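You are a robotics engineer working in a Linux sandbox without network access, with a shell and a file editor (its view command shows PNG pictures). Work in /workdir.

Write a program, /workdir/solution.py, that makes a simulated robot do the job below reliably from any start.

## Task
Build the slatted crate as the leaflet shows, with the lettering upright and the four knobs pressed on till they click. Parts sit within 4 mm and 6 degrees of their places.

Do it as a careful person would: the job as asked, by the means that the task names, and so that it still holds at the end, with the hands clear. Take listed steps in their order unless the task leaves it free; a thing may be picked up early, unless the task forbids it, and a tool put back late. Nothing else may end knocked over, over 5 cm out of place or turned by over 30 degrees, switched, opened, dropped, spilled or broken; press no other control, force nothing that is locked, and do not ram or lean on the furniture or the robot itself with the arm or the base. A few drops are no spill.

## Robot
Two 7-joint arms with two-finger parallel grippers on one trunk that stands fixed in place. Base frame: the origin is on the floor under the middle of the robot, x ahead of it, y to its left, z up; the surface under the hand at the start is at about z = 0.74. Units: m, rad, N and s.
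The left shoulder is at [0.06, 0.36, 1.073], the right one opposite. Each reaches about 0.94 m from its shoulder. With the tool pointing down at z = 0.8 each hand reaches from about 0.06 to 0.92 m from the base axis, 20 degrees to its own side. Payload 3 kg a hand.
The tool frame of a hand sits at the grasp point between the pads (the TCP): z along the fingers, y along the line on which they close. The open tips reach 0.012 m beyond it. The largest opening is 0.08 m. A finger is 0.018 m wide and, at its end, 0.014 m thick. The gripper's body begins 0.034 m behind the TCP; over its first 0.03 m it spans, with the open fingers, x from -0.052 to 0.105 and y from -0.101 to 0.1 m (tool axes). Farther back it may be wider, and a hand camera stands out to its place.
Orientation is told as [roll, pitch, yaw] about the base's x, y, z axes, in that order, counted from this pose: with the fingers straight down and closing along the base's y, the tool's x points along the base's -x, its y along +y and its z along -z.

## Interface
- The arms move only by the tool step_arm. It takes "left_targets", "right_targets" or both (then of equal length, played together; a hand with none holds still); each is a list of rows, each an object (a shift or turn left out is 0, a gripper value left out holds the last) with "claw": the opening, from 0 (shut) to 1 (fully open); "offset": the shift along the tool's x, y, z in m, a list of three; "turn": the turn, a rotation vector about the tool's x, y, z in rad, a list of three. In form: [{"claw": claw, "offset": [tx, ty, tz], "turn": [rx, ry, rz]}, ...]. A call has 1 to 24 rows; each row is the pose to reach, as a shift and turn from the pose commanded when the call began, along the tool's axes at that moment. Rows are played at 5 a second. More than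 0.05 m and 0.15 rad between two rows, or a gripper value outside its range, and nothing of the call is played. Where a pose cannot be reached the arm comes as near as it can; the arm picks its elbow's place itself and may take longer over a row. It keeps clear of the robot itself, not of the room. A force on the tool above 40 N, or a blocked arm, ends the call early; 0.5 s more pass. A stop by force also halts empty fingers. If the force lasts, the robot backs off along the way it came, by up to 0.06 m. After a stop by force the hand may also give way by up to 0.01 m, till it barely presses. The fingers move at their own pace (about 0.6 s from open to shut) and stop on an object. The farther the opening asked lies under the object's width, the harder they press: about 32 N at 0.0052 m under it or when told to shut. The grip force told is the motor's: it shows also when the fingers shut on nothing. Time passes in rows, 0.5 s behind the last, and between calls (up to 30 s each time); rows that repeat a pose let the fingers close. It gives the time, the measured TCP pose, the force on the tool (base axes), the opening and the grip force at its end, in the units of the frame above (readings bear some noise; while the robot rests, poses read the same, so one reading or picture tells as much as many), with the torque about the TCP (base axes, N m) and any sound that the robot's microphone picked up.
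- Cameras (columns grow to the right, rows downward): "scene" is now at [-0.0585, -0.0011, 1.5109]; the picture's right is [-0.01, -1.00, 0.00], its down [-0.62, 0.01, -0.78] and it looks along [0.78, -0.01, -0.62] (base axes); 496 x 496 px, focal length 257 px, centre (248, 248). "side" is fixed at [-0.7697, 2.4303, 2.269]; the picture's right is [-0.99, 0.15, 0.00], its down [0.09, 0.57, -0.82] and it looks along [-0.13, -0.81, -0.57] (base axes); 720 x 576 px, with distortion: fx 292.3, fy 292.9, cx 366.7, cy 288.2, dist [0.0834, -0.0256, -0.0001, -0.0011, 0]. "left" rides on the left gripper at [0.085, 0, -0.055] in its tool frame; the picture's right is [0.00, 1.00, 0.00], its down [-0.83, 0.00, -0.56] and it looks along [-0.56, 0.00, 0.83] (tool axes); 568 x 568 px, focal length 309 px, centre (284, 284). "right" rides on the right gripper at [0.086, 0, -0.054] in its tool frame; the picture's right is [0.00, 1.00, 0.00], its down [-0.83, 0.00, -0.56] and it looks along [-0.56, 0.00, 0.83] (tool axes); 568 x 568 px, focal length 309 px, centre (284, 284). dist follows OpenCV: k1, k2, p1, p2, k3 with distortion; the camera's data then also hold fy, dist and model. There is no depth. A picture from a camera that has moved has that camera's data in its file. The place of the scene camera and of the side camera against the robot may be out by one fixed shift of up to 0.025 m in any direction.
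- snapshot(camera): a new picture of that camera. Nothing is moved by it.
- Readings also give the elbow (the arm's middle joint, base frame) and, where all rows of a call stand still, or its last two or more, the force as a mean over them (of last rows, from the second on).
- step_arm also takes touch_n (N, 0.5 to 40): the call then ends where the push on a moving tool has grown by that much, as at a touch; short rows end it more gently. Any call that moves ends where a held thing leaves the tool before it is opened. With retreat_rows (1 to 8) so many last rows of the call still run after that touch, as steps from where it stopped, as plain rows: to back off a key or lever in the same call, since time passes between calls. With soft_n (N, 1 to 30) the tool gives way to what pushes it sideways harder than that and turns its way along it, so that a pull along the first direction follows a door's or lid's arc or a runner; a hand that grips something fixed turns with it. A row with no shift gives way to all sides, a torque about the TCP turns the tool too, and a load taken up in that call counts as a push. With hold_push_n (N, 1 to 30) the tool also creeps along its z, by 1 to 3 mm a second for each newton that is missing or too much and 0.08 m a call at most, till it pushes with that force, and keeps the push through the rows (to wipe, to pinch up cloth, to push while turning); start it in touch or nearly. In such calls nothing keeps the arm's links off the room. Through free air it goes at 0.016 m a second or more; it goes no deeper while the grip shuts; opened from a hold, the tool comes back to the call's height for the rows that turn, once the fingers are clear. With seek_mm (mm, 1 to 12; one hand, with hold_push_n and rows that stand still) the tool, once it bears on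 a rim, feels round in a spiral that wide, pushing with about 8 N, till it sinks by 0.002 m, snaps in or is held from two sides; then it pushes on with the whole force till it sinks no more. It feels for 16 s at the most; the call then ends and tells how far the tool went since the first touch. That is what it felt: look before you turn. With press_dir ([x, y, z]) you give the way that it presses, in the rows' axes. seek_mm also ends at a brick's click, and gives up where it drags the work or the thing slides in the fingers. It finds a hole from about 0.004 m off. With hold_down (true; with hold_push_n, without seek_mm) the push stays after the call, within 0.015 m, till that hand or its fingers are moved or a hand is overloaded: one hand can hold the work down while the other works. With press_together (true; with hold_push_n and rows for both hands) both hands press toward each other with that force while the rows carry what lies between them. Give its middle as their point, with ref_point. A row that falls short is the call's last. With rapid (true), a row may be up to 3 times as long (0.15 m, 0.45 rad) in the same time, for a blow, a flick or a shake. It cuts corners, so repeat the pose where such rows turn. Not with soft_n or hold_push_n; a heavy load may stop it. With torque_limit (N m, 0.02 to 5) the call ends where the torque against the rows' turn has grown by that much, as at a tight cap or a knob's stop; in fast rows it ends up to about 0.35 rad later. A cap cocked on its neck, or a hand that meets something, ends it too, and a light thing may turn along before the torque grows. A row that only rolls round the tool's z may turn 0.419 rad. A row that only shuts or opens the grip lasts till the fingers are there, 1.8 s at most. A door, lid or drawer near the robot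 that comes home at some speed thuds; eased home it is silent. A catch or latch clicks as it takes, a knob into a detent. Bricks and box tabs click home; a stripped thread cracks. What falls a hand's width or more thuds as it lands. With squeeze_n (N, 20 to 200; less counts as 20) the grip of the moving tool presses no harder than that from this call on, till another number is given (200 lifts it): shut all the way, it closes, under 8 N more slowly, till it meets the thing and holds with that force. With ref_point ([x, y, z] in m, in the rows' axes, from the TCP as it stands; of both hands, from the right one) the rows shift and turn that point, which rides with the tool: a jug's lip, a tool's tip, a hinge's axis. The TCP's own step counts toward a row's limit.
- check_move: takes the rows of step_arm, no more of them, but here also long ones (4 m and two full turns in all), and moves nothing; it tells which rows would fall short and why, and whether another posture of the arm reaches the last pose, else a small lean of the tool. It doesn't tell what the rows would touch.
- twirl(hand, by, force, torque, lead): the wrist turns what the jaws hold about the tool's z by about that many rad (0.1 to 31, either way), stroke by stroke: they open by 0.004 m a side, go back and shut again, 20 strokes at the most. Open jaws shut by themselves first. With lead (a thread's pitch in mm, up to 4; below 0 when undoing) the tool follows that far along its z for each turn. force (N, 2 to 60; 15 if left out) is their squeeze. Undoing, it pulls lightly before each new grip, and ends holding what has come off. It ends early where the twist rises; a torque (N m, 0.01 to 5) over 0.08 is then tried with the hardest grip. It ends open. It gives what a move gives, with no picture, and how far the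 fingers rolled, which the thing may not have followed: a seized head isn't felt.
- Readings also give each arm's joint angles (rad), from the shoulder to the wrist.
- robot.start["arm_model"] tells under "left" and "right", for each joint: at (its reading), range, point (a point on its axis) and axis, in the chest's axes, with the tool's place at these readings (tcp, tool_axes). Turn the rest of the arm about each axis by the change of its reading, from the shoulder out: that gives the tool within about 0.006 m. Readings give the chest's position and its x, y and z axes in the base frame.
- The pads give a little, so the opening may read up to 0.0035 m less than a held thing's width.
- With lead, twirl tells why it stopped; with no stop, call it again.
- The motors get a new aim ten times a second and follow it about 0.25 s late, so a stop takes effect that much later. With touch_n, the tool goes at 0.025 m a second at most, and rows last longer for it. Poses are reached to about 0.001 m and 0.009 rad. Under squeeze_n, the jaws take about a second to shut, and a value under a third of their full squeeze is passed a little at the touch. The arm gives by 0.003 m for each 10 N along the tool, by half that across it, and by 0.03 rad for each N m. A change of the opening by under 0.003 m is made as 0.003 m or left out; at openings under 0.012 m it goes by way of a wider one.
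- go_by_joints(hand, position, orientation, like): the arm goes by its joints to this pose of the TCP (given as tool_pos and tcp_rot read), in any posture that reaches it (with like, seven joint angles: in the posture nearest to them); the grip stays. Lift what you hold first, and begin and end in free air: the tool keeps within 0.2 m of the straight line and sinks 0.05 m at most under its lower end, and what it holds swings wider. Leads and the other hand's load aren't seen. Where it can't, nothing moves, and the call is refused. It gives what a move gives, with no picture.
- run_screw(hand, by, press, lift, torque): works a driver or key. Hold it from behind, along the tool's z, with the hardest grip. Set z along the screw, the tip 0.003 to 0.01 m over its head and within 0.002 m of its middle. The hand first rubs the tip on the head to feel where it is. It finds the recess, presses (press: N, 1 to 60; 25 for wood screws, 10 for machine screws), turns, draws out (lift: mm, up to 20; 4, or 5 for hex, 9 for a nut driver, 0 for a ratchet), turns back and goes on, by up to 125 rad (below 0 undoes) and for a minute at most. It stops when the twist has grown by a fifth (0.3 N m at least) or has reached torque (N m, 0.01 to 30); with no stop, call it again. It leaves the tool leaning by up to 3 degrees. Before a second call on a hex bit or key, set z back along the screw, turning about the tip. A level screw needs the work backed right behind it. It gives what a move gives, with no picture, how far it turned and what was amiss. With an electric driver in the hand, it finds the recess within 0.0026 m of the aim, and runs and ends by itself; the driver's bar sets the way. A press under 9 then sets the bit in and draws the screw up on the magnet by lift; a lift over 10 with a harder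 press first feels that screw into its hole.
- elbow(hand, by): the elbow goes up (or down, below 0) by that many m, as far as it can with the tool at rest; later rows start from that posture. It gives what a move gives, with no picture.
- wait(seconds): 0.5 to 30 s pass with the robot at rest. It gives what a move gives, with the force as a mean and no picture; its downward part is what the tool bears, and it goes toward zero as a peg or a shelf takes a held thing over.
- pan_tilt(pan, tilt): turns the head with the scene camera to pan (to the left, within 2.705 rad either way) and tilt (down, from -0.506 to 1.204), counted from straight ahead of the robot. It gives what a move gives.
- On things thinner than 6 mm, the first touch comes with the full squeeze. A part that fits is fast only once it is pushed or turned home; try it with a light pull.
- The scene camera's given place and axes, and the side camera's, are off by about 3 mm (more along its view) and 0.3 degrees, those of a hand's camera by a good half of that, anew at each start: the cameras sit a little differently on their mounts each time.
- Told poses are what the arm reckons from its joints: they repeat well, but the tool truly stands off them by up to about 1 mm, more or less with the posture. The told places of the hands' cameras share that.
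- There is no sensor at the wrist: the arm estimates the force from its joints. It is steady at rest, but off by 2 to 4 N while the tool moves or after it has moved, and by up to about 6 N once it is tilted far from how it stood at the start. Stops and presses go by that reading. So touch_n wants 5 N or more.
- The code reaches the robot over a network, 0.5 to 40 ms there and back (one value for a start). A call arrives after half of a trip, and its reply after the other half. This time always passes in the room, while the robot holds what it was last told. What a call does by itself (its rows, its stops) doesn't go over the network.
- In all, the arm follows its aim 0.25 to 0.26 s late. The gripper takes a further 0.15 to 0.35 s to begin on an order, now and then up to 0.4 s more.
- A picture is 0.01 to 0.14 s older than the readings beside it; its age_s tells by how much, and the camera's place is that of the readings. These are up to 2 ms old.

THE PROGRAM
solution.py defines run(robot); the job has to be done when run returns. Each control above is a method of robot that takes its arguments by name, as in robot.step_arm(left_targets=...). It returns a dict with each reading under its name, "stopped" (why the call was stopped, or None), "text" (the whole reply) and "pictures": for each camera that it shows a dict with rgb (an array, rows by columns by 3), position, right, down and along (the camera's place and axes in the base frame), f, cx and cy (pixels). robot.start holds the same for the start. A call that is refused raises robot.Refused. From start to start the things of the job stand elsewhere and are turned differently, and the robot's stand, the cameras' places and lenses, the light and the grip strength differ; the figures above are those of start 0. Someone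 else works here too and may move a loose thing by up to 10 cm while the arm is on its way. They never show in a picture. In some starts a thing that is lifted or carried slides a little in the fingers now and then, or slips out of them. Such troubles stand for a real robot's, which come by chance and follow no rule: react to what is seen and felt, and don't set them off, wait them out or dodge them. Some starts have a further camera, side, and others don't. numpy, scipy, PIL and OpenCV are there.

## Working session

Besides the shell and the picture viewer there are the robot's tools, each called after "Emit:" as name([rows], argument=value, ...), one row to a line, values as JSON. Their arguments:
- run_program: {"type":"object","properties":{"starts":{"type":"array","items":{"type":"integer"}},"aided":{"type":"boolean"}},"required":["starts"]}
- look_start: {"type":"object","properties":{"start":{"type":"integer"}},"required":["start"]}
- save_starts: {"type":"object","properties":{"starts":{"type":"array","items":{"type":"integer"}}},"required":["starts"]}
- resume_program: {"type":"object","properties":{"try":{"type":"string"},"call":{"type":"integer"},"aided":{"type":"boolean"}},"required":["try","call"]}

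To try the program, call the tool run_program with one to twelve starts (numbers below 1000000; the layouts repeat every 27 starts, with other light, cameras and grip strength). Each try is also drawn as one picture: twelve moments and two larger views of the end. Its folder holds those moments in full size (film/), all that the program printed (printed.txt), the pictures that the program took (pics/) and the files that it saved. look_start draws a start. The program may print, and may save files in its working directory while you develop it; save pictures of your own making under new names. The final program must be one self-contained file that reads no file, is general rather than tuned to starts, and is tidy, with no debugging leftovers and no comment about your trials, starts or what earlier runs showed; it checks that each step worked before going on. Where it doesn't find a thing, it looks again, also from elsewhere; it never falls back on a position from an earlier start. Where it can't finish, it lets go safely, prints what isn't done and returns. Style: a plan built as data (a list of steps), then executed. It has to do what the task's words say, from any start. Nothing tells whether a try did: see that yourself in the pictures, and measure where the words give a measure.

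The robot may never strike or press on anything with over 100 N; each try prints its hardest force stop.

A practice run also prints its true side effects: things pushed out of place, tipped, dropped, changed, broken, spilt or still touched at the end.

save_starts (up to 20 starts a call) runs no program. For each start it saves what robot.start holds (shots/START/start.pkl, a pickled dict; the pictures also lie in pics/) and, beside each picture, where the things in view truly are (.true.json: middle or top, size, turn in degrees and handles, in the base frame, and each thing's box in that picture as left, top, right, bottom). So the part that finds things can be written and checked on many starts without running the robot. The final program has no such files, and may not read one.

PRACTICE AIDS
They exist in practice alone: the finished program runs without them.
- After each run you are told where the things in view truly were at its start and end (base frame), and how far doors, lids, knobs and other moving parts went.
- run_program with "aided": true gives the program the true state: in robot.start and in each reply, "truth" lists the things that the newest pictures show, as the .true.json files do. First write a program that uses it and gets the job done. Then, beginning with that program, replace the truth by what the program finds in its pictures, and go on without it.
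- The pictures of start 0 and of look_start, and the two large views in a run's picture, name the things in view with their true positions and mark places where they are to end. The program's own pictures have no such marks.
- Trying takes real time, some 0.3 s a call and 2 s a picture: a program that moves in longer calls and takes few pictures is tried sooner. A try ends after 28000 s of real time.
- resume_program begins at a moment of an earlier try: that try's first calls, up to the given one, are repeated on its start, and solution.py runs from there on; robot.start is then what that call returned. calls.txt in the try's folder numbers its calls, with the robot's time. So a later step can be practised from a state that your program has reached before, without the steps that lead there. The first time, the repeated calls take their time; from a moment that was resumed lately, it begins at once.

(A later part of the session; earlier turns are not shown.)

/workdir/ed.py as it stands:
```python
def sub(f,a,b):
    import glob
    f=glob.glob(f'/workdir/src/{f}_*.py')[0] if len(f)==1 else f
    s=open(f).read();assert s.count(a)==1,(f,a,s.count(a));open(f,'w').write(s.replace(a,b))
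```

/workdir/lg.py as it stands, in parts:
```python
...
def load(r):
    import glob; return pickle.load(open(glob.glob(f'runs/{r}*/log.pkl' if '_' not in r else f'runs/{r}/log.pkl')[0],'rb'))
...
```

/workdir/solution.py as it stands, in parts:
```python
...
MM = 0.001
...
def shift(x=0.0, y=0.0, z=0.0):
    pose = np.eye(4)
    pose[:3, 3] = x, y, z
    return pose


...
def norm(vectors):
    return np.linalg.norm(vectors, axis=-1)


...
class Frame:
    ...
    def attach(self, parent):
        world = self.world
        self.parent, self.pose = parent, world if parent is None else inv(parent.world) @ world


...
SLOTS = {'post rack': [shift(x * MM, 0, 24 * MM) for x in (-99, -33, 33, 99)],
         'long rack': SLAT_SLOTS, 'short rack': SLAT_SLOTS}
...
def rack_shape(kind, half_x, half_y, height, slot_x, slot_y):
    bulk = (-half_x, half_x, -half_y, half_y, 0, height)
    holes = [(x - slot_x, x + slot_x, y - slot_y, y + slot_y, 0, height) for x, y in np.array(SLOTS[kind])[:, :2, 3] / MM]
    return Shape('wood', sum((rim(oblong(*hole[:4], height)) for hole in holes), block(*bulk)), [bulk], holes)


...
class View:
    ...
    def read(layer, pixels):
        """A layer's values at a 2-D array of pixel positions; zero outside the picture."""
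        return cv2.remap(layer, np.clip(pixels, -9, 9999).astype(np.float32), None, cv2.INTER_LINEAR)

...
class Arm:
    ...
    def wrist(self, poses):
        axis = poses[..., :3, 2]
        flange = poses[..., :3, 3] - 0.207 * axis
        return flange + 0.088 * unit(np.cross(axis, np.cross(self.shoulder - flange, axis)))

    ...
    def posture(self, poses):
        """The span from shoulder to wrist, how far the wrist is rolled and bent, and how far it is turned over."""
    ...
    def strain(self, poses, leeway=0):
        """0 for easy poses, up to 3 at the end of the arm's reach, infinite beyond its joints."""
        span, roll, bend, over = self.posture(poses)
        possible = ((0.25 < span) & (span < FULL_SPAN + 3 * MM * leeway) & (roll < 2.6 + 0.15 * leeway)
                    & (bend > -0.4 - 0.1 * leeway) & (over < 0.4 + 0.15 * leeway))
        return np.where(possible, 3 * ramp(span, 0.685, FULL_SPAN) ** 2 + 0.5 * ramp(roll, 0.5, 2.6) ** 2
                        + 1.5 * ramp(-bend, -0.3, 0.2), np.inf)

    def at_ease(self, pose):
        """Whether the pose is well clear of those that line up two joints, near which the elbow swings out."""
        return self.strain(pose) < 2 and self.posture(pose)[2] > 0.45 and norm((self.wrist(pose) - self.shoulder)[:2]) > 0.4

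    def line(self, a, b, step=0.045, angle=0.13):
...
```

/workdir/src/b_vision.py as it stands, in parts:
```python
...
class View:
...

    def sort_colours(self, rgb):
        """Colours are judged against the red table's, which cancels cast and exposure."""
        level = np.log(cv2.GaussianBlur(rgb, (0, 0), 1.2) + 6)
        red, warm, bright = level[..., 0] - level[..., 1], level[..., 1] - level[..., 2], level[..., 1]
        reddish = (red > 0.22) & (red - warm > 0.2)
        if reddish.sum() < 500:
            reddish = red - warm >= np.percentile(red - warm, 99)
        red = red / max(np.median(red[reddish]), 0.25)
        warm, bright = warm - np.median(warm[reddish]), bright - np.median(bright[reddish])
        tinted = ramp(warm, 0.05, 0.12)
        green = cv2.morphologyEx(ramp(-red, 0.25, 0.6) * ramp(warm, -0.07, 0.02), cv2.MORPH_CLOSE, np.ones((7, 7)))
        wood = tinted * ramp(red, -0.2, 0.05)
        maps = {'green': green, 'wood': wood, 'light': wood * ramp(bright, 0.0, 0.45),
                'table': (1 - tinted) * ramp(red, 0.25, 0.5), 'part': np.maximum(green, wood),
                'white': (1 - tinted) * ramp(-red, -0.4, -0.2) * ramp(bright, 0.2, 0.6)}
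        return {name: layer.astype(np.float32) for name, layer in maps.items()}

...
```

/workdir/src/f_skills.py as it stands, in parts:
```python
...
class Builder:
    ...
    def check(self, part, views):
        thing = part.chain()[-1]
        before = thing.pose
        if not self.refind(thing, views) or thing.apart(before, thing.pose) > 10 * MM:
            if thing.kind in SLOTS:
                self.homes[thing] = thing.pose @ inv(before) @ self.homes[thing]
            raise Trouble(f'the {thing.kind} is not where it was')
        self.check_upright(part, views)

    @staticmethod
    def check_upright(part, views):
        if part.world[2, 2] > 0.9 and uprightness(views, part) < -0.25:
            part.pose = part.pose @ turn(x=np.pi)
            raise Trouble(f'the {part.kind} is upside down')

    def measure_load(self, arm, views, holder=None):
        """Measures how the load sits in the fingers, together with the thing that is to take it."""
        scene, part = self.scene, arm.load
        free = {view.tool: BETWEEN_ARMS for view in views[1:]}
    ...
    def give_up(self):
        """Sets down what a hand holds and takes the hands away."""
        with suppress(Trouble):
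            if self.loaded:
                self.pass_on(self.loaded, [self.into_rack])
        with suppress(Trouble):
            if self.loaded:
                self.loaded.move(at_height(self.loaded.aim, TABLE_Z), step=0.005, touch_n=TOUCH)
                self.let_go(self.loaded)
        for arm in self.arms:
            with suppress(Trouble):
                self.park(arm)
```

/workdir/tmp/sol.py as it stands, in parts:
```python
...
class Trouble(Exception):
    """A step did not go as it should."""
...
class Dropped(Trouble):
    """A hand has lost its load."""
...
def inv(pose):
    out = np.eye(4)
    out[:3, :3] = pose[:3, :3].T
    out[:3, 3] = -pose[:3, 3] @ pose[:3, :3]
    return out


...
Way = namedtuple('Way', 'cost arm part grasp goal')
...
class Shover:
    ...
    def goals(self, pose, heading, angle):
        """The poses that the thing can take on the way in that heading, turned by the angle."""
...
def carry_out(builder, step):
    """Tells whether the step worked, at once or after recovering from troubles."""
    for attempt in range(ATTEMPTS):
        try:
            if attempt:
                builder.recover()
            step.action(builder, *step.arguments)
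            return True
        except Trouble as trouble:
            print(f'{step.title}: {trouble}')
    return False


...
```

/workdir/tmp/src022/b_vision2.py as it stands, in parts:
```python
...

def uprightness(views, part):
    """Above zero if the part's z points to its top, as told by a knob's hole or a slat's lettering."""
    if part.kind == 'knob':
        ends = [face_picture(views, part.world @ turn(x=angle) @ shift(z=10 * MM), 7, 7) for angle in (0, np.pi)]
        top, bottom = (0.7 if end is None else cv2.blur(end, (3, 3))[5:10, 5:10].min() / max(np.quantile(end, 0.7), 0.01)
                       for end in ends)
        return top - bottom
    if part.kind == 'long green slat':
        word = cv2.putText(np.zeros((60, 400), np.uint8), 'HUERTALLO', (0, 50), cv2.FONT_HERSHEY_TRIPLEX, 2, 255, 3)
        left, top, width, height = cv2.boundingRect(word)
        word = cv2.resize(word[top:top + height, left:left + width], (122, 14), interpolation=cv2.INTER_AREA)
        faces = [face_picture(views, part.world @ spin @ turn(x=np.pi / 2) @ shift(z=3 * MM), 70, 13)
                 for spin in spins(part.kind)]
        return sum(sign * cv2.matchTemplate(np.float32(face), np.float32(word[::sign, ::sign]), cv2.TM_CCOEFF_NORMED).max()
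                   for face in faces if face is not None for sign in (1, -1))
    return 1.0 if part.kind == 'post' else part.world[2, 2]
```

```bash
cd /workdir && sed -n 1,371p src/e_planning.py
```

```text
# ---------------------------------------------------------------- choosing grasps, paths and spots

# Between two near posts the hand has no room to go all the way down: the slat slides the last bit.
SLIDES_HOME = {'short plain slat': 15 * MM}
FIRM = 3.0  # grasps that cost more serve to move a part, but not to fit it
CLEAR = 12 * MM
UPRIGHT, ON_SIDE, ON_HEAD = 1, 0, -1
FORKED = 0.07  # the opening for pushing with both fingers
BOWL = np.vstack([circle(62, 0), circle(50, -37), circle(27, -56, sides=10), [[0, 0, -62]]]) * MM

# A grasp's poses are the hand's in the part's frame: as it comes, and once the pads have squared the part up.
Grasp = namedtuple('Grasp', 'pose held width opening cost')
Way = namedtuple('Way', 'cost arm part grasp goal')
Shove = namedtuple('Shove', 'cost arm thing goal start end opening on_top')
Stick = namedtuple('Stick', 'points width')


def grasp_fan(kind, sides, width, lengths, heights, best_length=0, skews=(0,), twists=(0,)):
    """Grasps from each of the sides (which are alike): along the part, at a depth, tilted, skewed, wide or narrow."""
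    hand = hand_bodies(None, width * MM)[2:]
    found = []
    for x, (depth, z), tilt in itertools.product({*lengths, *(-x for x in lengths)}, enumerate(heights),
                                                 (0, 10, -10, 18, -18, 26, -26, 35, -35, 45, -45)):
        pose = hand_pose(x * MM, 0, z * MM, tilt=tilt * DEG)
        cost = ((abs(x) - best_length) / 32) ** 2 + (tilt / 24) ** 2 + 0.4 * depth
        if within(hand, apply(inv(sides[0] @ pose), SHAPES[kind].skin), 3 * MM).any():
            continue
        for side, skew, twist, room in itertools.product(sides, skews, twists, (18, 11)):
            coming = side @ shift(z=(z - 6) * MM) @ turn(skew * DEG, 0, twist * DEG) @ shift(z=(6 - z) * MM) @ pose
            extra = (18 - room) / 14 + (abs(skew) + abs(twist)) / 6
            found.append(Grasp(coming, side @ pose, width * MM, (width + room) * MM, cost + extra))
    return found


@lru_cache(maxsize=None)
def grasps(kind, skews=(0,), flip=0.0):
    """Ways to hold an upright part from above."""
    high = SHAPES[kind].high / MM
    heights = {'post': (83, 74, 60), 'knob': (5, 8), 'bar': (7.5, 10.5)}.get(kind, (8, 12))
    lengths = [x for x in (0, 13, 26, 38, 54, 70) if x == 0 or x + 10 < high[0]]
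    sides = [turn(x=flip) @ spin for spin in spins(kind)]
    return grasp_fan(kind, sides, 24 if kind == 'knob' else 2 * high[1], lengths, heights, skews=skews)


@lru_cache(maxsize=None)
def any_grasps(kind):
    """Ways to hold a part however it lies."""
    def sides(*turns):
        return [spin @ side @ turn(z=angle) for spin in spins(kind) for side in turns for angle in (0, np.pi)]

    skews, half = (0, 9, -9, 18, -18), SHAPES[kind].high[0] / MM
    if kind == 'knob':
        odd = (grasp_fan(kind, sides(turn(y=np.pi / 2)), 24, (0, 4), (4.5, 7), twists=(0, 18, -18))
               + grasp_fan(kind, sides(turn(x=np.pi / 2)), 20.6, [0], (4.5, 7), twists=(0, 18, -18))
               + grasps(kind, flip=np.pi))
    elif kind == 'post':
        odd = grasp_fan(kind, sides(shift(z=45 * MM) @ turn(y=np.pi / 2)), 26, (0, 15, 30), (1, 4.5), 15, skews)
    elif kind == 'bar':
        odd = grasp_fan(kind, sides(turn(x=np.pi / 2)), 12, (0, 25, 50, 75), (4, 9), 50, skews)
    else:
        lengths = np.linspace(0, half - 34, int(half / 20))
        odd = (grasp_fan(kind, sides(turn(x=np.pi / 2)), 34, lengths, (5, 10.2, 12.5), 45, skews)
               + grasp_fan(kind, sides(turn(x=np.pi / 2)), 44, [half - 10], (5, 10.2, 12.5), 45, skews)
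               + grasps(kind, flip=np.pi))
    return odd + grasps(kind, (0,) if kind in ('knob', 'post') else skews)


@lru_cache(maxsize=32)
def hand_points(opening):
    """Points on the fingers, and on the rest of the hand."""
    skins = [body.skin for body in hand_bodies(None, opening)]
    return np.vstack(skins[:2]), np.vstack(skins[2:])


def wrist_points(arm, pose):
    """Points under the wrist and the forearm's end, which bulge to the left."""
    wrist = arm.wrist(pose)
    back = unit(unit(arm.shoulder - wrist) + 0.6 * UP)
    left = unit(np.cross(pose[:3, 2], back))
    centres = wrist + np.array([[0, 0], [0.045, 0], [0.085, 0], [0, 0.06], [0.07, 0.06]]) @ [left, back]
    return (centres[:, None] + BOWL).reshape(-1, 3)


def cramp(arm, pose, opening, relief, leeway=0):
    """0 where the hand has room, 1 where it is tight, infinite where it would touch something."""
    fingers, palm = hand_points(opening)
    if relief.gap(apply(pose, palm[::17]), 0) < 0:
        return np.inf
    fingers, palm = apply(pose, fingers), np.vstack([apply(pose, palm), wrist_points(arm, pose)])
    if (relief.gap(fingers, (1.5 - 1.5 * leeway) * MM) < (0.9 - 2 * leeway) * MM
            or relief.gap(palm, (4.5 - 3 * leeway) * MM) < (3 - 2 * leeway) * MM):
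        return np.inf
    return float(relief.gap(fingers, 4.5 * MM) < 0.9 * MM or relief.gap(palm, 9 * MM) < 7 * MM)


def best_way(arms, part, goals, relief, lift=0.05, options=None):
    """The easiest grasp that works both where the part is and at one of its goal poses, or None."""
    options = options or [grasp for grasp in grasps(part.kind) if grasp.cost <= FIRM]
    poses = np.array([part.world, *goals])[:, None] @ np.array([grasp.pose for grasp in options])
    best = None
    for arm in arms:
        strain = np.maximum(arm.strain(poses), arm.strain(raised(poses, lift)))
        costs = strain[0] + strain[1:] + [grasp.cost for grasp in options]
        room = lru_cache(maxsize=None)(lambda i, j, arm=arm: cramp(arm, poses[i, j], options[j].opening, relief))
        for i, j in zip(*np.unravel_index(np.argsort(costs, None), costs.shape)):
            to_beat = cost_or_infinity(best)
            if costs[i, j] >= to_beat:
                break
            if costs[i, j] + room(0, j) < to_beat and costs[i, j] + room(0, j) + room(i + 1, j) < to_beat:
                best = Way(costs[i, j] + room(0, j) + room(i + 1, j), arm, part, options[j], goals[i])
    return best


def level_grasps(part):
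    """The grasps that come from above, with both fingers at about the same height, as the part lies."""
    up = part.world[2, :3]
    return [grasp for grasp in any_grasps(part.kind)
            if up @ grasp.pose[:3, 2] < -0.6 and abs(up @ grasp.pose[:3, 1]) < np.sin(28 * DEG)]


def ways_to_lift(arms, part, relief):
    """The ways to take a part from where it lies, the easiest first; of like grasps only the best."""
    options = level_grasps(part)
    poses = part.world @ np.reshape([grasp.pose for grasp in options], (-1, 4, 4))
    own = 4 * np.abs(poses[:, 2, 1]) + [grasp.cost for grasp in options]
    costs = np.array([np.maximum(arm.strain(poses), arm.strain(raised(poses, 0.05))) + own for arm in arms])
    queue = [(cost, False, i, j) for (i, j), cost in np.ndenumerate(costs) if cost < np.inf]
    heapq.heapify(queue)
    offered = set()
    while queue and queue[0][0] < np.inf:
        cost, checked, i, j = heapq.heappop(queue)
        grasp = options[j]
        likes = (i, *grasp.held[2].round(4), round(norm(grasp.held[:2, 3]), 4),
                 round(grasp.held[:2, 3] @ grasp.held[:2, 2], 4))
        if likes not in offered and checked:
            offered.add(likes)
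            yield Way(cost, arms[i], part, grasp, None)
        elif likes not in offered:
            heapq.heappush(queue, (cost + cramp(arms[i], poses[j], grasp.opening, relief), True, i, j))


def lifting_cost(arms, part, relief):
    """A rating of the poses that a lying part can be slid to: how hard it is to pick up there, with room to spare."""
    options = [grasp for grasp in level_grasps(part) if grasp.opening > grasp.width + 15 * MM
               and apply(part.world, grasp.pose[:3, 3])[2] > TABLE_Z + 13 * MM]
    holds, own = np.reshape([grasp.pose for grasp in options], (-1, 4, 4)), [grasp.cost for grasp in options]

    def rating(pose):
        costs = np.array([2 * arm.strain(pose @ holds) + own for arm in arms])
        for i, j in zip(*np.unravel_index(np.argsort(costs, None)[:60], costs.shape)):
            if costs[i, j] < np.inf and cramp(arms[i], pose @ holds[j], options[j].opening, relief) < np.inf:
                return costs[i, j]
        return np.inf

    return rating


def handiest(arm, hold, opening, goals, relief):
    """Of the goals for a part that is held so, the index of the one that is reached most easily, or None."""
    poses, leeway = np.reshape(goals, (-1, 4, 4)) @ hold, int(bool(arm.load))
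    costs = np.maximum(arm.strain(poses, leeway), arm.strain(raised(poses, 0.05), leeway))
    costs = [cost + (cost < np.inf and cramp(arm, pose, opening, relief, leeway)) for cost, pose in zip(costs, poses)]
    return np.argmin(costs) if min(costs, default=np.inf) < np.inf else None


def meeting_pose(giver, hold, grasp):
    """A pose in the air at which one hand can hold a part while the other takes it, or None."""
    backs = [apply(pose, [0, 0, -0.2]) for pose in (hold, grasp.pose)]
    middle = (hold[:3, 3] + grasp.pose[:3, 3]) / 2
    across = unit(backs[0] - backs[1]) * giver.side
    ahead = unit(np.cross(across, np.mean(backs, 0) - middle + MM * hold[:3, 1]))
    frame = np.vstack([np.c_[ahead, across, np.cross(ahead, across), middle], [0, 0, 0, 1]])
    turns = np.array(list(itertools.product((0, -0.35, 0.35), repeat=3)))
    poses = np.array([shift(0.64, 0, 1.02) @ turn(*angles) for angles in turns]) @ inv(frame)
    costs = 2 * norm(turns) + sum(arm.strain(poses @ pose @ shift(z=back)) for back in (0, -0.05)
                                  for arm, pose in ((giver, hold), (giver.other, grasp.pose)))
    return poses[np.argmin(costs)] if costs.min() < np.inf else None


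def cost_or_infinity(way):
    return way.cost if way else np.inf


def cheapest(ways):
    return min(ways, key=cost_or_infinity, default=None)


def at_height(pose, height):
    return raised(pose, height - pose[2, 3])


def clear_height(arm, pose, opening, relief):
    """The lowest height at which the hand, so turned, passes over everything with its load."""
    points = np.vstack([apply(pose, np.vstack(hand_points(round(opening, 3)))), wrist_points(arm, pose),
                        *(load.skin for load in arm.load_at(pose))])
    return pose[2, 3] - min(relief.gap(points, CLEAR), points[:, 2].min() - TABLE_Z - 0.02) + CLEAR


def lifted(arm, pose, opening, relief):
    return at_height(pose, max(pose[2, 3], clear_height(arm, pose, opening, relief)))


def paced(path):
    """Poses along the path, a row's time apart."""
    steps = np.array([to_twist(inv(a) @ b) for a, b in zip(path, path[1:])])
    rows = np.max([norm(steps[:, :3]) / 0.04, norm(steps[:, 3:]) / 0.13, np.abs(np.diff(path[:, 2, 3])) / 0.02], 0)
    times = np.r_[0, np.cumsum(rows + 1e-6)]
    places = np.interp(np.linspace(0, times[-1], int(times[-1]) + 1, endpoint=False), times, np.arange(len(path)))
    return [between(path[int(place)], path[int(place) + 1], place % 1) for place in places] + [path[-1]]


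def route(arm, goal, opening, relief):
    """A free path for the hand: its way up, and its way across and down. A load is carried low."""
    def drawn_in(pose, distance):
        return lifted(arm, shift(*unit((arm.shoulder - pose[:3, 3])[:2]) * distance) @ pose, opening, relief)

    for first, second in sorted(itertools.product((0, 0.05, 0.12, 0.22), repeat=2), key=sum):
        stops = [drawn_in(arm.aim, 0), drawn_in(arm.aim, first), drawn_in(goal, second), drawn_in(goal, 0)]
        across = np.array(stops[:1] + [pose for a, b in zip(stops, stops[1:]) for pose in arm.line(a, b, CLEAR, 0.1)])
        index, straight = np.arange(len(across)), across[:, 2, 3].copy()
        slopes = 1.5 * CLEAR * np.maximum(np.abs(index - index[:, None]) - 1, 0)
        needed = ([clear_height(arm, pose, opening, relief) for pose in across] - slopes).max(1)
        sagging = (straight - slopes)[:, [0, -1]].max(1)
        for heights in [sagging, straight] if arm.load else [straight]:
            across[:, 2, 3] = np.maximum(needed, heights)
            up, down = arm.line(arm.aim, across[0], 0.02), arm.line(across[-1], goal, 0.02)
            if np.isfinite(arm.strain(np.array([*up, *across, *down]), leeway=1)).all():
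                return up, paced(across) + [across[-1]] * (len(down) > 1) + down
    raise NoWay(f'the {arm.name} hand has no free way')


def viewpoint(target, distance, bearing, tilt):
    """The pose of a hand whose camera looks at the target."""
    hand = hand_pose(0, 0, 0, bearing, tilt)
    return shift(*target - apply(hand @ NOMINAL_MOUNT, [0, 0, distance])) @ hand


def watching_pose(watcher, part, relief):
    """Where a hand's camera sees most of the part, out of the other hand's way down."""
    def bulk(arm, pose):
        return np.vstack([apply(pose, np.vstack(hand_points(WIDE))[::4]), wrist_points(arm, pose)])

    busy = np.vstack([bulk(watcher.other, watcher.other.aim), part.skin])
    busy = cKDTree(np.vstack([busy - [0, 0, drop] for drop in (0, 0.06, 0.12)]))
    forearm = cKDTree(np.linspace(watcher.other.elbow, watcher.other.wrist(watcher.other.aim), 20))
    scores = []
    for distance, bearing, tilt in itertools.product((0.32, 0.37, 0.43, 0.5), range(30, 106, 15), (20, 32)):
        pose = viewpoint(part.middle - [0, 0, 0.02], distance, -watcher.side * bearing * DEG, tilt * DEG)
        if (watcher.strain(pose) < 2 and clear_height(watcher, pose, WIDE, relief) < pose[2, 3]
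                and busy.query(bulk(watcher, pose))[0].min() > 0.055
                and forearm.query(bulk(watcher, pose))[0].min() > 0.125):
            eye = apply(pose, NOMINAL_MOUNT[:3, 3])
            unseen = out_of_sight(eye, part.skin[::3], watcher.other.bodies()).mean()
            edge_on = ramp(-abs(unit(eye - part.middle) @ part.world[:3, 1]), -0.5, 0) * ('slat' in part.kind)
            scores.append((unseen + edge_on + 1.5 * distance + abs(bearing - 60) / 300 + tilt / 200, pose))
    return min(scores, key=lambda score: score[0], default=(0, None))[1]


def peeping_pose(arm, pose, opening, thing, scene, relief):
    """A pose in the clear over the given one, or beside that, from which the hand's camera sees the thing."""
    def drawback(option):
        blockers = hand_bodies(Frame(option), opening)[:3] + arm.load_at(option) + scene.all('leaflet')
        unseen = out_of_sight(apply(option, NOMINAL_MOUNT[:3, 3]), thing.skin[::3], blockers).mean()
        return 10 * max(unseen, 0.1) + 20 * norm(option[:3, 3] - pose[:3, 3]) + arm.strain(option, 1) / 3

    options = [pose @ shift(0, aside, back) for aside in (0, 0.025, -0.025, 0.05, -0.05) for back in (0, -0.04)]
    return min((raised(lifted(arm, option, opening, relief), 0.015) for option in options), key=drawback)


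def circuit(arm, point, scene, relief, count=5):
    """Poses from which a hand's camera sees the point from all the sides that it can get to."""
    poses = [viewpoint(point, distance, bearing * DEG, tilt * DEG) @ shift(y=aside)
             for bearing in range(-150, 151, 30) for distance in (0.25, 0.29, 0.33) for tilt in (-25, -10, 5, 20)
             for aside in ((0.08, -0.08) if arm.load else [0])]
    poses = [pose for pose in poses if arm.at_ease(pose) and clear_height(arm, pose, WIDE, relief) < pose[2, 3]
             and not out_of_sight(apply(pose, NOMINAL_MOUNT[:3, 3]), point[None], scene.all('leaflet'))[0]]
    sides = [unit(apply(pose, NOMINAL_MOUNT[:3, 3]) - point) for pose in poses]
    chosen = []
    for _ in range(min(count, len(poses))):
        chosen.append(np.argmax([min((norm(side - sides[i]) for i in chosen), default=side[2]).round(3)
                                 for side in sides]))
    return [poses[i] for i in sorted(set(chosen))]


def slides(pose, distance, step, angle, angle_step):
    """Poses on the table round the given one."""
    steps = np.arange(-(distance // step), distance // step + 1) * step
    turns = [pose @ turn(z=a) for a in np.arange(-angle, angle + 1, angle_step) * DEG]
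    moves = [shift(x, y) for x in steps for y in steps if np.hypot(x, y) <= distance]
    return (np.array(moves)[:, None] @ np.array(turns)).reshape(-1, 4, 4)


def slides_on_table(thing, goals, table):
    """The goals at which the thing juts out over the table's edge no more than it does now."""
    return goals[table.inset(spread(goals, thing.shape.corners)).min(1) > min(0, table.inset(thing.skin).min() - MM)]


def effort(pose, goals):
    """How far a thing's rim has to slide to reach each goal."""
    corners = square(100, 0) * MM
    return norm(spread(goals, corners) - apply(pose, corners)).mean(1)


def best_slide(thing, goals, costs, relief, margin, surcharge=lambda goal: 0):
    """The cheapest goal that the thing can be slid to without meeting anything."""
    foot = apply(inv(thing.pose), thing.skin[thing.skin[:, 2] < TABLE_Z + 3 * MM] + [0, 0, 4 * MM]) * 0.96
    best, least = thing.pose, np.inf
    for i in np.argsort(costs):
        if costs[i] >= least:
            break
        stays = np.allclose(goals[i], thing.pose)
        if stays or relief.gap(apply(goals[i], foot), margin) > 0:
            cost = costs[i] + surcharge(goals[i])
            if cost < least and (stays or relief.gap(spread(sweep(thing.pose, goals[i]), foot), 4.5 * MM).min() > 0):
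                best, least = goals[i], cost
    return best


def sweep(a, b):
    return np.array([between(a, b, share) for share in np.linspace(0.1, 1, 10)])


def by_nearness(arms, thing):
    return sorted(arms, key=lambda arm: norm(arm.shoulder - thing.middle))


def work_spot(scene, arms):
    """Where the crate should stand for both hands to reach it and have room round it."""
    floor = scene.floor
    fixed = Relief([body for body in scene.others([floor]) if body.kind in FIXTURES], scene.table)
    hand_room = np.vstack([oblong(-60, 60, -174, 174, 80), oblong(-209, 209, -50, 50, 80),
                           oblong(-165, 165, -130, 130, 120), oblong(-126, 126, -91, 91, 15)]) * MM
    goals = slides(floor.pose, 0.26, 0.01, 90, 7.5)
    goals = goals[fixed.gap(spread(goals, hand_room), CLEAR) > CLEAR]
    inset = scene.table.inset(spread(goals, floor.shape.corners)).min(1)
    goals, inset = goals[inset > -6 * MM], inset[inset > -6 * MM]
    costs = 25 * effort(floor.pose, goals) + 2 * ramp(-inset, -15 * MM, 6 * MM)
    for part in scene.loose():
        local = (part.skin[::5, :2] - goals[:, None, :2, 3]) @ goals[:, :2, :2]
        movable = any(ways_to_lift(arms, part, scene.relief([part])))
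        costs += (np.abs(local) < floor.shape.high[:2] + 20 * MM).all(2).any(1) * (0.7 if movable else 15)
    for rack, spots, height, tilt in (('post rack', CORNERS, 140, 14), ('long rack', LONG_SIDES + SHORT_SIDES, 55, 0)):
        holds = np.array([spin @ hand_pose(0, 0, 0, tilt=t * DEG) for t in (0, tilt, -tilt) for spin in spins('post')])
        near, far = by_nearness(arms, scene.all(rack)[0])
        for place in crate_places(spots, height):
            poses = (goals @ place)[:, None] @ holds
            costs += np.minimum((near.strain(poses) + np.repeat([0, 2, 2], 4)).min(1),
                                far.strain(poses[:, :4]).min(1) + 12)
    return best_slide(floor, goals, costs, fixed, 18 * MM)


def straying(poses, home):
    """How far a thing is from its home, as a share of what is allowed: 5 cm or 30 degrees."""
    turned = wrap(np.arctan2(poses[..., 1, 0], poses[..., 0, 0]) - yaw_of(home))
    return np.maximum(norm(poses[..., :2, 3] - home[:2, 3]) / 0.05, np.abs(turned) / (30 * DEG))


def way_to_slide(scene, arms, thing, goal):
    """The easiest grasp of a part that sits in the thing, for sliding the thing to the goal; or None."""
    group, ways = scene.group(thing), []
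    around = scene.relief(group)
    for part in group[1:]:
        own = Relief([body for body in group if body is not part], None)
        options = [grasp for grasp in grasps(part.kind) if grasp.cost <= FIRM and part.kind != 'knob'
                   and cramp(arms[0], part.world @ grasp.pose, grasp.opening, own) < np.inf]
        ways += [best_way(arms, part, [goal @ part.pose], around, 0, options)] if options else []
    return cheapest(ways)
```

```bash
cd /workdir && sed -n 415,570p src/e_planning.py; cat mk.sh; sh mk.sh final; awk 'length>120 {print FILENAME": "FNR": "length}' src/[a-g]*.py; python -m pyflakes solution.py; sh mk.sh
```

```text
def room_giving(scene, arms, thing, part):
    """A rating of the poses of a rack or of the crate by the room left to pick up the part; None if it is no help."""
    group = scene.group(thing)
    ways = list(itertools.islice(ways_to_lift(arms, part, scene.relief([part, *group])), 12))
    hands = [apply(part.world @ way.grasp.pose, np.vstack(hand_points(way.grasp.opening))[::3]) for way in ways]
    own = Relief(group, None)

    def rating(pose):
        return next((way.cost for way, hand in zip(ways, hands)
                     if own.gap(apply(thing.pose @ inv(pose), hand), CLEAR) > 0), np.inf)

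    return rating if ways else None


def finished_crate(pose):
    floor = Body('floor', pose)
    return [floor] + [Body(kind, place, floor) for kind in PLACES for place in PLACES[kind]]


def resting_poses(arm, part, hold, attitude, table, relief):
    """Where a part that is held so can be left on free table in that attitude; the best first."""
    def lean(pose):
        if attitude != ON_SIDE:
            return np.arccos(np.clip(attitude * pose[2, 2], -1, 1))
        return np.arccos(min(1, norm(pose[2, :2]) if part.kind == 'knob' else np.abs(pose[2, :2]).max()))

    pose = min((hand_pose(0, 0, 0, tilt=tilt * DEG) @ inv(hold) for tilt in range(-48, 29)), key=lean)
    if lean(pose) > 22 * DEG:
        return []
    pose = pose if part.kind == 'knob' else part.levelled(pose)
    pose = shift(*-pose[:2, 3], TABLE_Z - apply(pose, part.shape.points)[:, 2].min()) @ pose
    spots = slides(shift(*table.pose[:2, 3]), 0.6, 0.025, 0, 1)
    spots = spots[(table.inset(spots[:, :3, 3]) > 0.035) & (relief.gaps(spots[:, :3, 3], 0.036) > -TABLE_Z - MM)]
    around = np.vstack([circle(70, 28), circle(120, 45), circle(160, 110)]) * MM + TABLE_Z * UP
    costs = (3 * norm(spots[:, :2, 3] - part.middle[:2]) + 6 * (relief.gaps(spread(spots, around), 0.018) < 0).mean(1)
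             + (0.5 if attitude == UPRIGHT else 3) * ramp(-table.inset(spots[:, :3, 3]), -0.12, -0.03))
    yaws = np.array([turn(z=yaw * DEG) @ pose for yaw in range(0, 360, 30)])
    poses = (spots[:, None] @ yaws).reshape(-1, 4, 4)
    costs = np.repeat(costs, len(yaws)) + np.maximum(arm.strain(poses @ hold), arm.strain(raised(poses, 0.05) @ hold))
    poses = poses[np.argsort(costs)[:np.isfinite(costs).sum()]]
    outline = spread(poses, part.shape.skin[::11])
    outline[..., 2] = TABLE_Z + MM
    return poses[(table.inset(outline).min(1) > 25 * MM) & (relief.gap(outline, 27 * MM) > 0)]


# ---------------------------------------------------------------- pushing things over the table

class Shover:
    """Plans straight strokes for a lying thing: from behind, with the fingers or a stick, or by its top."""

    def __init__(self, arms, thing, table, relief, stick=None):
        self.arms, self.thing, self.table, self.relief, self.stick = arms, thing, table, relief, stick
        self.points = thing.shape.core[relief.gaps(apply(thing.pose, thing.shape.core)) > 0][::3]
        self.inset = min(0.045, table.inset(thing.middle) - MM)
        self.hands, self.room = [], {}
        for yaw, tilt, opening in itertools.product(range(0, 360, 30), (0, -30, -55) if stick else (0, -15, -28, -42),
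                                                    [stick.width] if stick else (0, FORKED)):
            hand = hand_pose(0, 0, 0, yaw * DEG, tilt * DEG)
            tips = apply(hand, stick.points if stick else hand_points(opening)[0])
            low = tips[tips[:, 2] < tips[:, 2].min() + np.ptp(thing.skin[:, 2])]
            hand = shift(-low[:, 0].max(), -low[low[:, 2] < low[:, 2].min() + 10 * MM, 1].mean(), 2.5 * MM - low[:, 2].min()) @ hand
            self.hands.append((yaw % 180, tilt, opening, hand))

    def goals(self, pose, heading, angle):
        """The poses that the thing can take on the way in that heading, turned by the angle."""
        middle = apply(pose, self.thing.shape.middle)
        for length in np.arange(2, 21) * 8 * MM:
            share = min(1, length / (0.09 * abs(angle) + MM))
            end = middle + length * turn(z=heading)[:3, 0]
            goal = shift(*end) @ turn(z=angle * share) @ shift(*-middle) @ pose
            if (self.relief.gaps(apply(goal, self.points)) < -MM).any() or self.table.inset(end) < self.inset:
                return
            if share == 1:
                yield length, goal

    def techniques(self, pose, heading, angle, lengths, goal):
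        """Costs for each length, opening, whether on top, the hand's first pose, and how far it goes."""
        thing = Body(self.thing.kind, pose)
        frame = shift(*thing.middle[:2], thing.skin[:, 2].min()) @ turn(z=heading)
        before, after = (apply(inv(frame) @ at, thing.shape.skin) for at in (pose, goal))
        ridge = before[norm(before[:, :2]) < 12 * MM, 2].max()
        slips = np.minimum(lengths, 0.6 * np.ptp(before[:, 0]))
        for yaw, tilt, opening, hand in self.hands:
            forked = opening == FORKED
            if (yaw == 0 and np.ptp(after[:, 1]) > 0.12 if forked
                    else not angle and (yaw == 90 or (yaw == 0 and thing.kind != 'knob'))):
                behind = before[np.abs(before[:, 1]) < opening / 2 + 20 * MM, 0].min() - 4 * MM
                yield (20 * lengths + abs(tilt) / 40 + (3 if forked else 5), opening, False,
                       frame @ shift(behind) @ hand, lengths - lengths[0] + after[:, 0].min() - behind + 2 * MM)
            if not (angle or opening or thing.kind in (*SLOTS, 'knob')):
                tip = apply(hand, [9 * MM * np.sign(tilt), 0, 12 * MM])
                for back in (0.3, 0, -0.2):
                    start = frame @ shift(*[-back * np.ptp(before[:, 0]), 0, ridge + 1.5 * MM] - tip) @ hand
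                    yield (20 * lengths + abs(tilt) / 40 + 6 - 3 * back + 3 * lengths / slips, 0, True,
                           start, slips * (1.4 + 2 * back))

    def strokes(self, pose):
        """For each goal of a stroke from that pose, the ways to make it that are in reach, the cheapest first."""
        axis = pose[:3, np.argmax(self.thing.shape.high)]
        moves = (itertools.product(range(0, 360, 15), [0]) if self.thing.kind == 'knob'
                 else itertools.product(range(0, 360, 90), (0, 12, -12, 24, -24)))
        for heading, angle in np.array(list(moves)) * DEG:
            heading += angle + np.arctan2(axis[1], axis[0])
            goals = dict(self.goals(pose, heading, angle))
            ways = {length: [] for length in goals}
            techniques = self.techniques(pose, heading, angle, np.array([*goals]), goals[min(goals)]) if goals else []
            for (costs, opening, on_top, start, travel), arm in itertools.product(techniques, self.arms):
                poses = np.tile(start, (len(goals) + 1, 1, 1))
                poses[1:, :3, 3] += np.outer(travel, turn(z=heading)[:3, 0])
                strain = arm.strain(np.array([poses, raised(poses, 0.05)])).max(0)
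                for (length, goal), cost, end in zip(goals.items(), costs + strain[0] + strain[1:], poses[1:]):
                    if cost < np.inf:
                        ways[length].append(Shove(cost, arm, self.thing, goal, start, end, opening, on_top))
            yield from (sorted(options, key=cost_or_infinity) for options in ways.values() if options)

    def has_room(self, way):
        def free_at(distance):
            key = way.arm, way.opening, way.start.tobytes(), distance
            if key not in self.room:
                pose = shift(*unit(stroke) * distance) @ way.start
                self.room[key] = (cramp(way.arm, pose, way.opening, self.relief) < np.inf and not
                                  (self.stick and self.relief.gap(apply(pose, self.stick.points), 1.5 * MM) < MM))
            return self.room[key]

        stroke = (way.end - way.start)[:3, 3]
        return all(map(free_at, [*np.arange(0, norm(stroke), 15 * MM), norm(stroke)]))

    def first_stroke(self, rating, patience=120):
        """The first of the strokes that bring the thing most cheaply to a pose with a good rating, or None."""
        def cell(pose, size):
            return (*np.round(pose[:2, 3] / size), round(yaw_of(pose @ inv(self.thing.pose)) / (6 * DEG)))

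        def go_on(pose, spent, first):
            left.add(cell(pose, 24 * MM))
            for options in self.strokes(pose):
                heapq.heappush(queue, (spent + options[0].cost, next(order), spent, first, options))

        queue, order, left, rated = [], itertools.count(), set(), set()
        best, least = None, np.inf
        go_on(self.thing.pose, 0, None)
        while queue and queue[0][0] < least:
            _, _, spent, first, options = heapq.heappop(queue)
            goal = options[0].goal
            way = None if cell(goal, 6 * MM) in rated else next(filter(self.has_room, options), None)
            if way:
                rated.add(cell(goal, 6 * MM))
                total = spent + way.cost + rating(goal)
                if total < least:
                    best, least = first or way, total
                if cell(goal, 24 * MM) not in left and len(left) < (8 if best else patience):
                    go_on(goal, spent + way.cost, first or way)
        return best
#!/bin/sh
cd /workdir; if [ "$1" = final ]; then cat src/[a-y]_*.py > solution.py; else cat src/[a-z]_*.py > solution.py; fi; python -m py_compile solution.py && wc -l solution.py
2353 solution.py
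src/a_geometry.py: 250: 122
src/b_vision2.py: 121: 121
src/b_vision2.py: 130: 123
src/d_arm.py: 74: 124
src/e_planning.py: 477: 132
2436 solution.py
python3.13: No module named pyflakes
```

```bash
cd /workdir && rm -rf tmp/src027 && cp -r src tmp/src027 && python - <<'E'
from ed import sub
sub('a','''    holes = [(x - slot_x, x + slot_x, y - slot_y, y + slot_y, 0, height) for x, y in np.array(SLOTS[kind])[:, :2, 3] / MM]
''','''    middles = np.array(SLOTS[kind])[:, :2, 3] / MM
    holes = [(x - slot_x, x + slot_x, y - slot_y, y + slot_y, 0, height) for x, y in middles]
''')
sub('src/b_vision2.py','''        top, bottom = (0.7 if end is None else cv2.blur(end, (3, 3))[5:10, 5:10].min() / max(np.quantile(end, 0.7), 0.01)
                       for end in ends)
        return top - bottom
''','''        return solidness(ends[0]) - solidness(ends[1])
''')
sub('src/b_vision2.py','''def uprightness(''','''def solidness(end):
    """How bright the middle of a knob's end is against the rest of it: low for the end with the hole."""
    return 0.7 if end is None else cv2.blur(end, (3, 3))[5:10, 5:10].min() / max(np.quantile(end, 0.7), 0.01)


def correlation(picture, pattern):
    return cv2.matchTemplate(np.float32(picture), np.float32(pattern), cv2.TM_CCOEFF_NORMED).max()


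def uprightness(''')
sub('src/b_vision2.py','''        return sum(sign * cv2.matchTemplate(np.float32(face), np.float32(word[::sign, ::sign]), cv2.TM_CCOEFF_NORMED).max()
                   for face in faces if face is not None for sign in (1, -1))
''','''        return sum(correlation(face, word) - correlation(face, word[::-1, ::-1]) for face in faces if face is not None)
''')
sub('d','''        return self.strain(pose) < 2 and self.posture(pose)[2] > 0.45 and norm((self.wrist(pose) - self.shoulder)[:2]) > 0.4
''','''        bend, outward = self.posture(pose)[2], norm((self.wrist(pose) - self.shoulder)[:2])
        return self.strain(pose) < 2 and bend > 0.45 and outward > 0.4
''')
sub('e','''            hand = shift(-low[:, 0].max(), -low[low[:, 2] < low[:, 2].min() + 10 * MM, 1].mean(), 2.5 * MM - low[:, 2].min()) @ hand
''','''            lowest = low[low[:, 2] < low[:, 2].min() + 10 * MM]
            hand = shift(-low[:, 0].max(), -lowest[:, 1].mean(), 2.5 * MM - low[:, 2].min()) @ hand
''')
E
sh mk.sh final; python - <<'E'
import ast,collections,re
src=open('/workdir/solution.py').read();T=ast.parse(src)
names=[n.name for n in ast.walk(T) if isinstance(n,(ast.FunctionDef,ast.ClassDef))]+[t.id for n in T.body if isinstance(n,ast.Assign) for t in ast.walk(n.targets[0]) if isinstance(t,ast.Name)]+[a.name for n in T.body if isinstance(n,(ast.Import,ast.ImportFrom)) for a in n.names]
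names+=[n.attr for n in ast.walk(T) if isinstance(n,ast.Attribute) and isinstance(n.ctx,ast.Store)]
print([n for n in set(names) if len(re.findall(r'\b'+n+r'\b',src))<2])
for f in ast.walk(T):
    if isinstance(f,ast.FunctionDef):
        st={n.id for n in ast.walk(f) if isinstance(n,ast.Name) and isinstance(n.ctx,ast.Store)}|{a.arg for a in f.args.args}
        ld={n.id for n in ast.walk(f) if isinstance(n,ast.Name) and isinstance(n.ctx,ast.Load)}
        u=st-ld-{'_'}
        if u: print(f.name,u)
print([l for l in src.splitlines() if 'Dropped' in l or '.goal' in l or 'attach(' in l])
E
```

```text
2362 solution.py
['run', 'numpy']
sort_colours {'self'}
['class Dropped(Trouble):', '    def attach(self, parent):', "                raise Dropped(f'the {self.load.kind} slipped out of the fingers')", '            goals = dict(self.goals(pose, heading, angle))', '            goal = options[0].goal', '        part.attach(None)', '        arm.load.attach(None)', '        thing.pose = between(before, way.goal, min(1, norm(stroke) / norm((way.goal - before)[:3, 3])))']
```

```bash
cd /workdir && grep -n "Dropped\|attach\|Way(" src/z_debug.py tmp/drops.py dr.py smoke.py c*.py | head; python - <<'E'
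from ed import sub
sub('a','''class Dropped(Trouble):
    """A hand has lost its load."""
''','''# Pictures that show too little can also end a step by a computation that has no result.
MISHAPS = (Trouble, ValueError, LookupError, cv2.error)
''')
sub('d','raise Dropped(','raise Trouble(')
sub('a','''    def attach(self, parent):
        world = self.world
        self.parent, self.pose = parent, world if parent is None else inv(parent.world) @ world
''','''    def detach(self):
        self.parent, self.pose = None, self.world
''')
sub('f','        part.attach(None)','        part.detach()')
sub('f','arm.load.attach(None)','arm.load.detach()')
sub('e',"'cost arm part grasp goal'","'cost arm part grasp'")
sub('e',"arm, part, options[j], goals[i])","arm, part, options[j])")
sub('e',"Way(cost, arms[i], part, grasp, None)","Way(cost, arms[i], part, grasp)")
sub('src/b_vision.py','''    def sort_colours(self, rgb):''','''    @staticmethod
    def sort_colours(rgb):''')
sub('g','''        except Trouble as trouble:
            print(f'{step.title}: {trouble}')''','''        except MISHAPS as mishap:
            print(f'{step.title}: {mishap}')''')
s=open('src/f_skills.py').read();print(s.count('suppress(Trouble)'));open('src/f_skills.py','w').write(s.replace('suppress(Trouble)','suppress(MISHAPS)'))
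E
sh mk.sh && python smoke.py; cat src/z_debug.py | head -90
```

```text
3
2445 solution.py
smoke ok to call 34


_plain_run = run


def _install_probes(log, cases):
    import io, pickle, types

    class Packer(pickle.Pickler):
        def persistent_id(self, obj):
            if isinstance(obj, View):
                return 'view', obj.index, obj.tool, obj.mount, obj.hands
            if isinstance(obj, type) and globals().get(obj.__name__) is obj and obj.__module__ == Frame.__module__:
                return 'class', obj.__name__
            if hasattr(type(obj), 'Refused'):
                return ('robot',)

    def pack(thing):
        out = io.BytesIO()
        Packer(out).dump(thing)

    look, init, held = Arm.look, Builder.__init__, []

    def numbered(arm, **kw):
        view = look(arm, **kw)
        view.index = len(log) - 1
        return view

    def remembered(builder, robot):
        init(builder, robot)
        held.append(builder)

    Arm.look, Builder.__init__ = numbered, remembered

    def probe(owner, name):
        plain = getattr(owner, name)

        def probed(*args, **kw):
            case = [len(log) - 1, name, pack((held[-1], args, kw)), 'raised']
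            cases.append(case)
            case[3] = result = plain(*args, **kw)
            return result
        setattr(owner, name, probed)

    for name in ('confirm', 'track_down', 'locate'):
        probe(Scene, name)
    for name in ('check_seat', 'measure_load', 'make_room', 'fit_part', 'recover', 'finish', 'inspect', 'pick_up', 'insert', 'set_down', 'hand_over', 'shove', 'make_way'):
        if hasattr(Builder, name):
            probe(Builder, name)


def run(robot):
    import pickle, traceback

    def strip(reply):
        return {k: ({c: {a: b for a, b in p.items() if a != 'rgb'} for c, p in v.items()} if k == 'pictures' else v)
                for k, v in reply.items()}

    log, cases = [('start', {}, strip(robot.start))], []
    _install_probes(log, cases)

    class Recorder:
        start, Refused = robot.start, robot.Refused

        def __getattr__(self, name):
            def call(**arguments):
                try:
                    reply = getattr(robot, name)(**arguments)
                except robot.Refused as error:
                    log.append((name, arguments, {'refused': str(error)}))
                    raise
                log.append((name, arguments, strip(reply)))
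                return reply
            return call

    try:
        _plain_run(Recorder())
    except Exception:
        print(traceback.format_exc()[-400:])
    finally:
        pickle.dump(log, open('log.pkl', 'wb'))
        pickle.dump(cases, open('cases.pkl', 'wb'))
```

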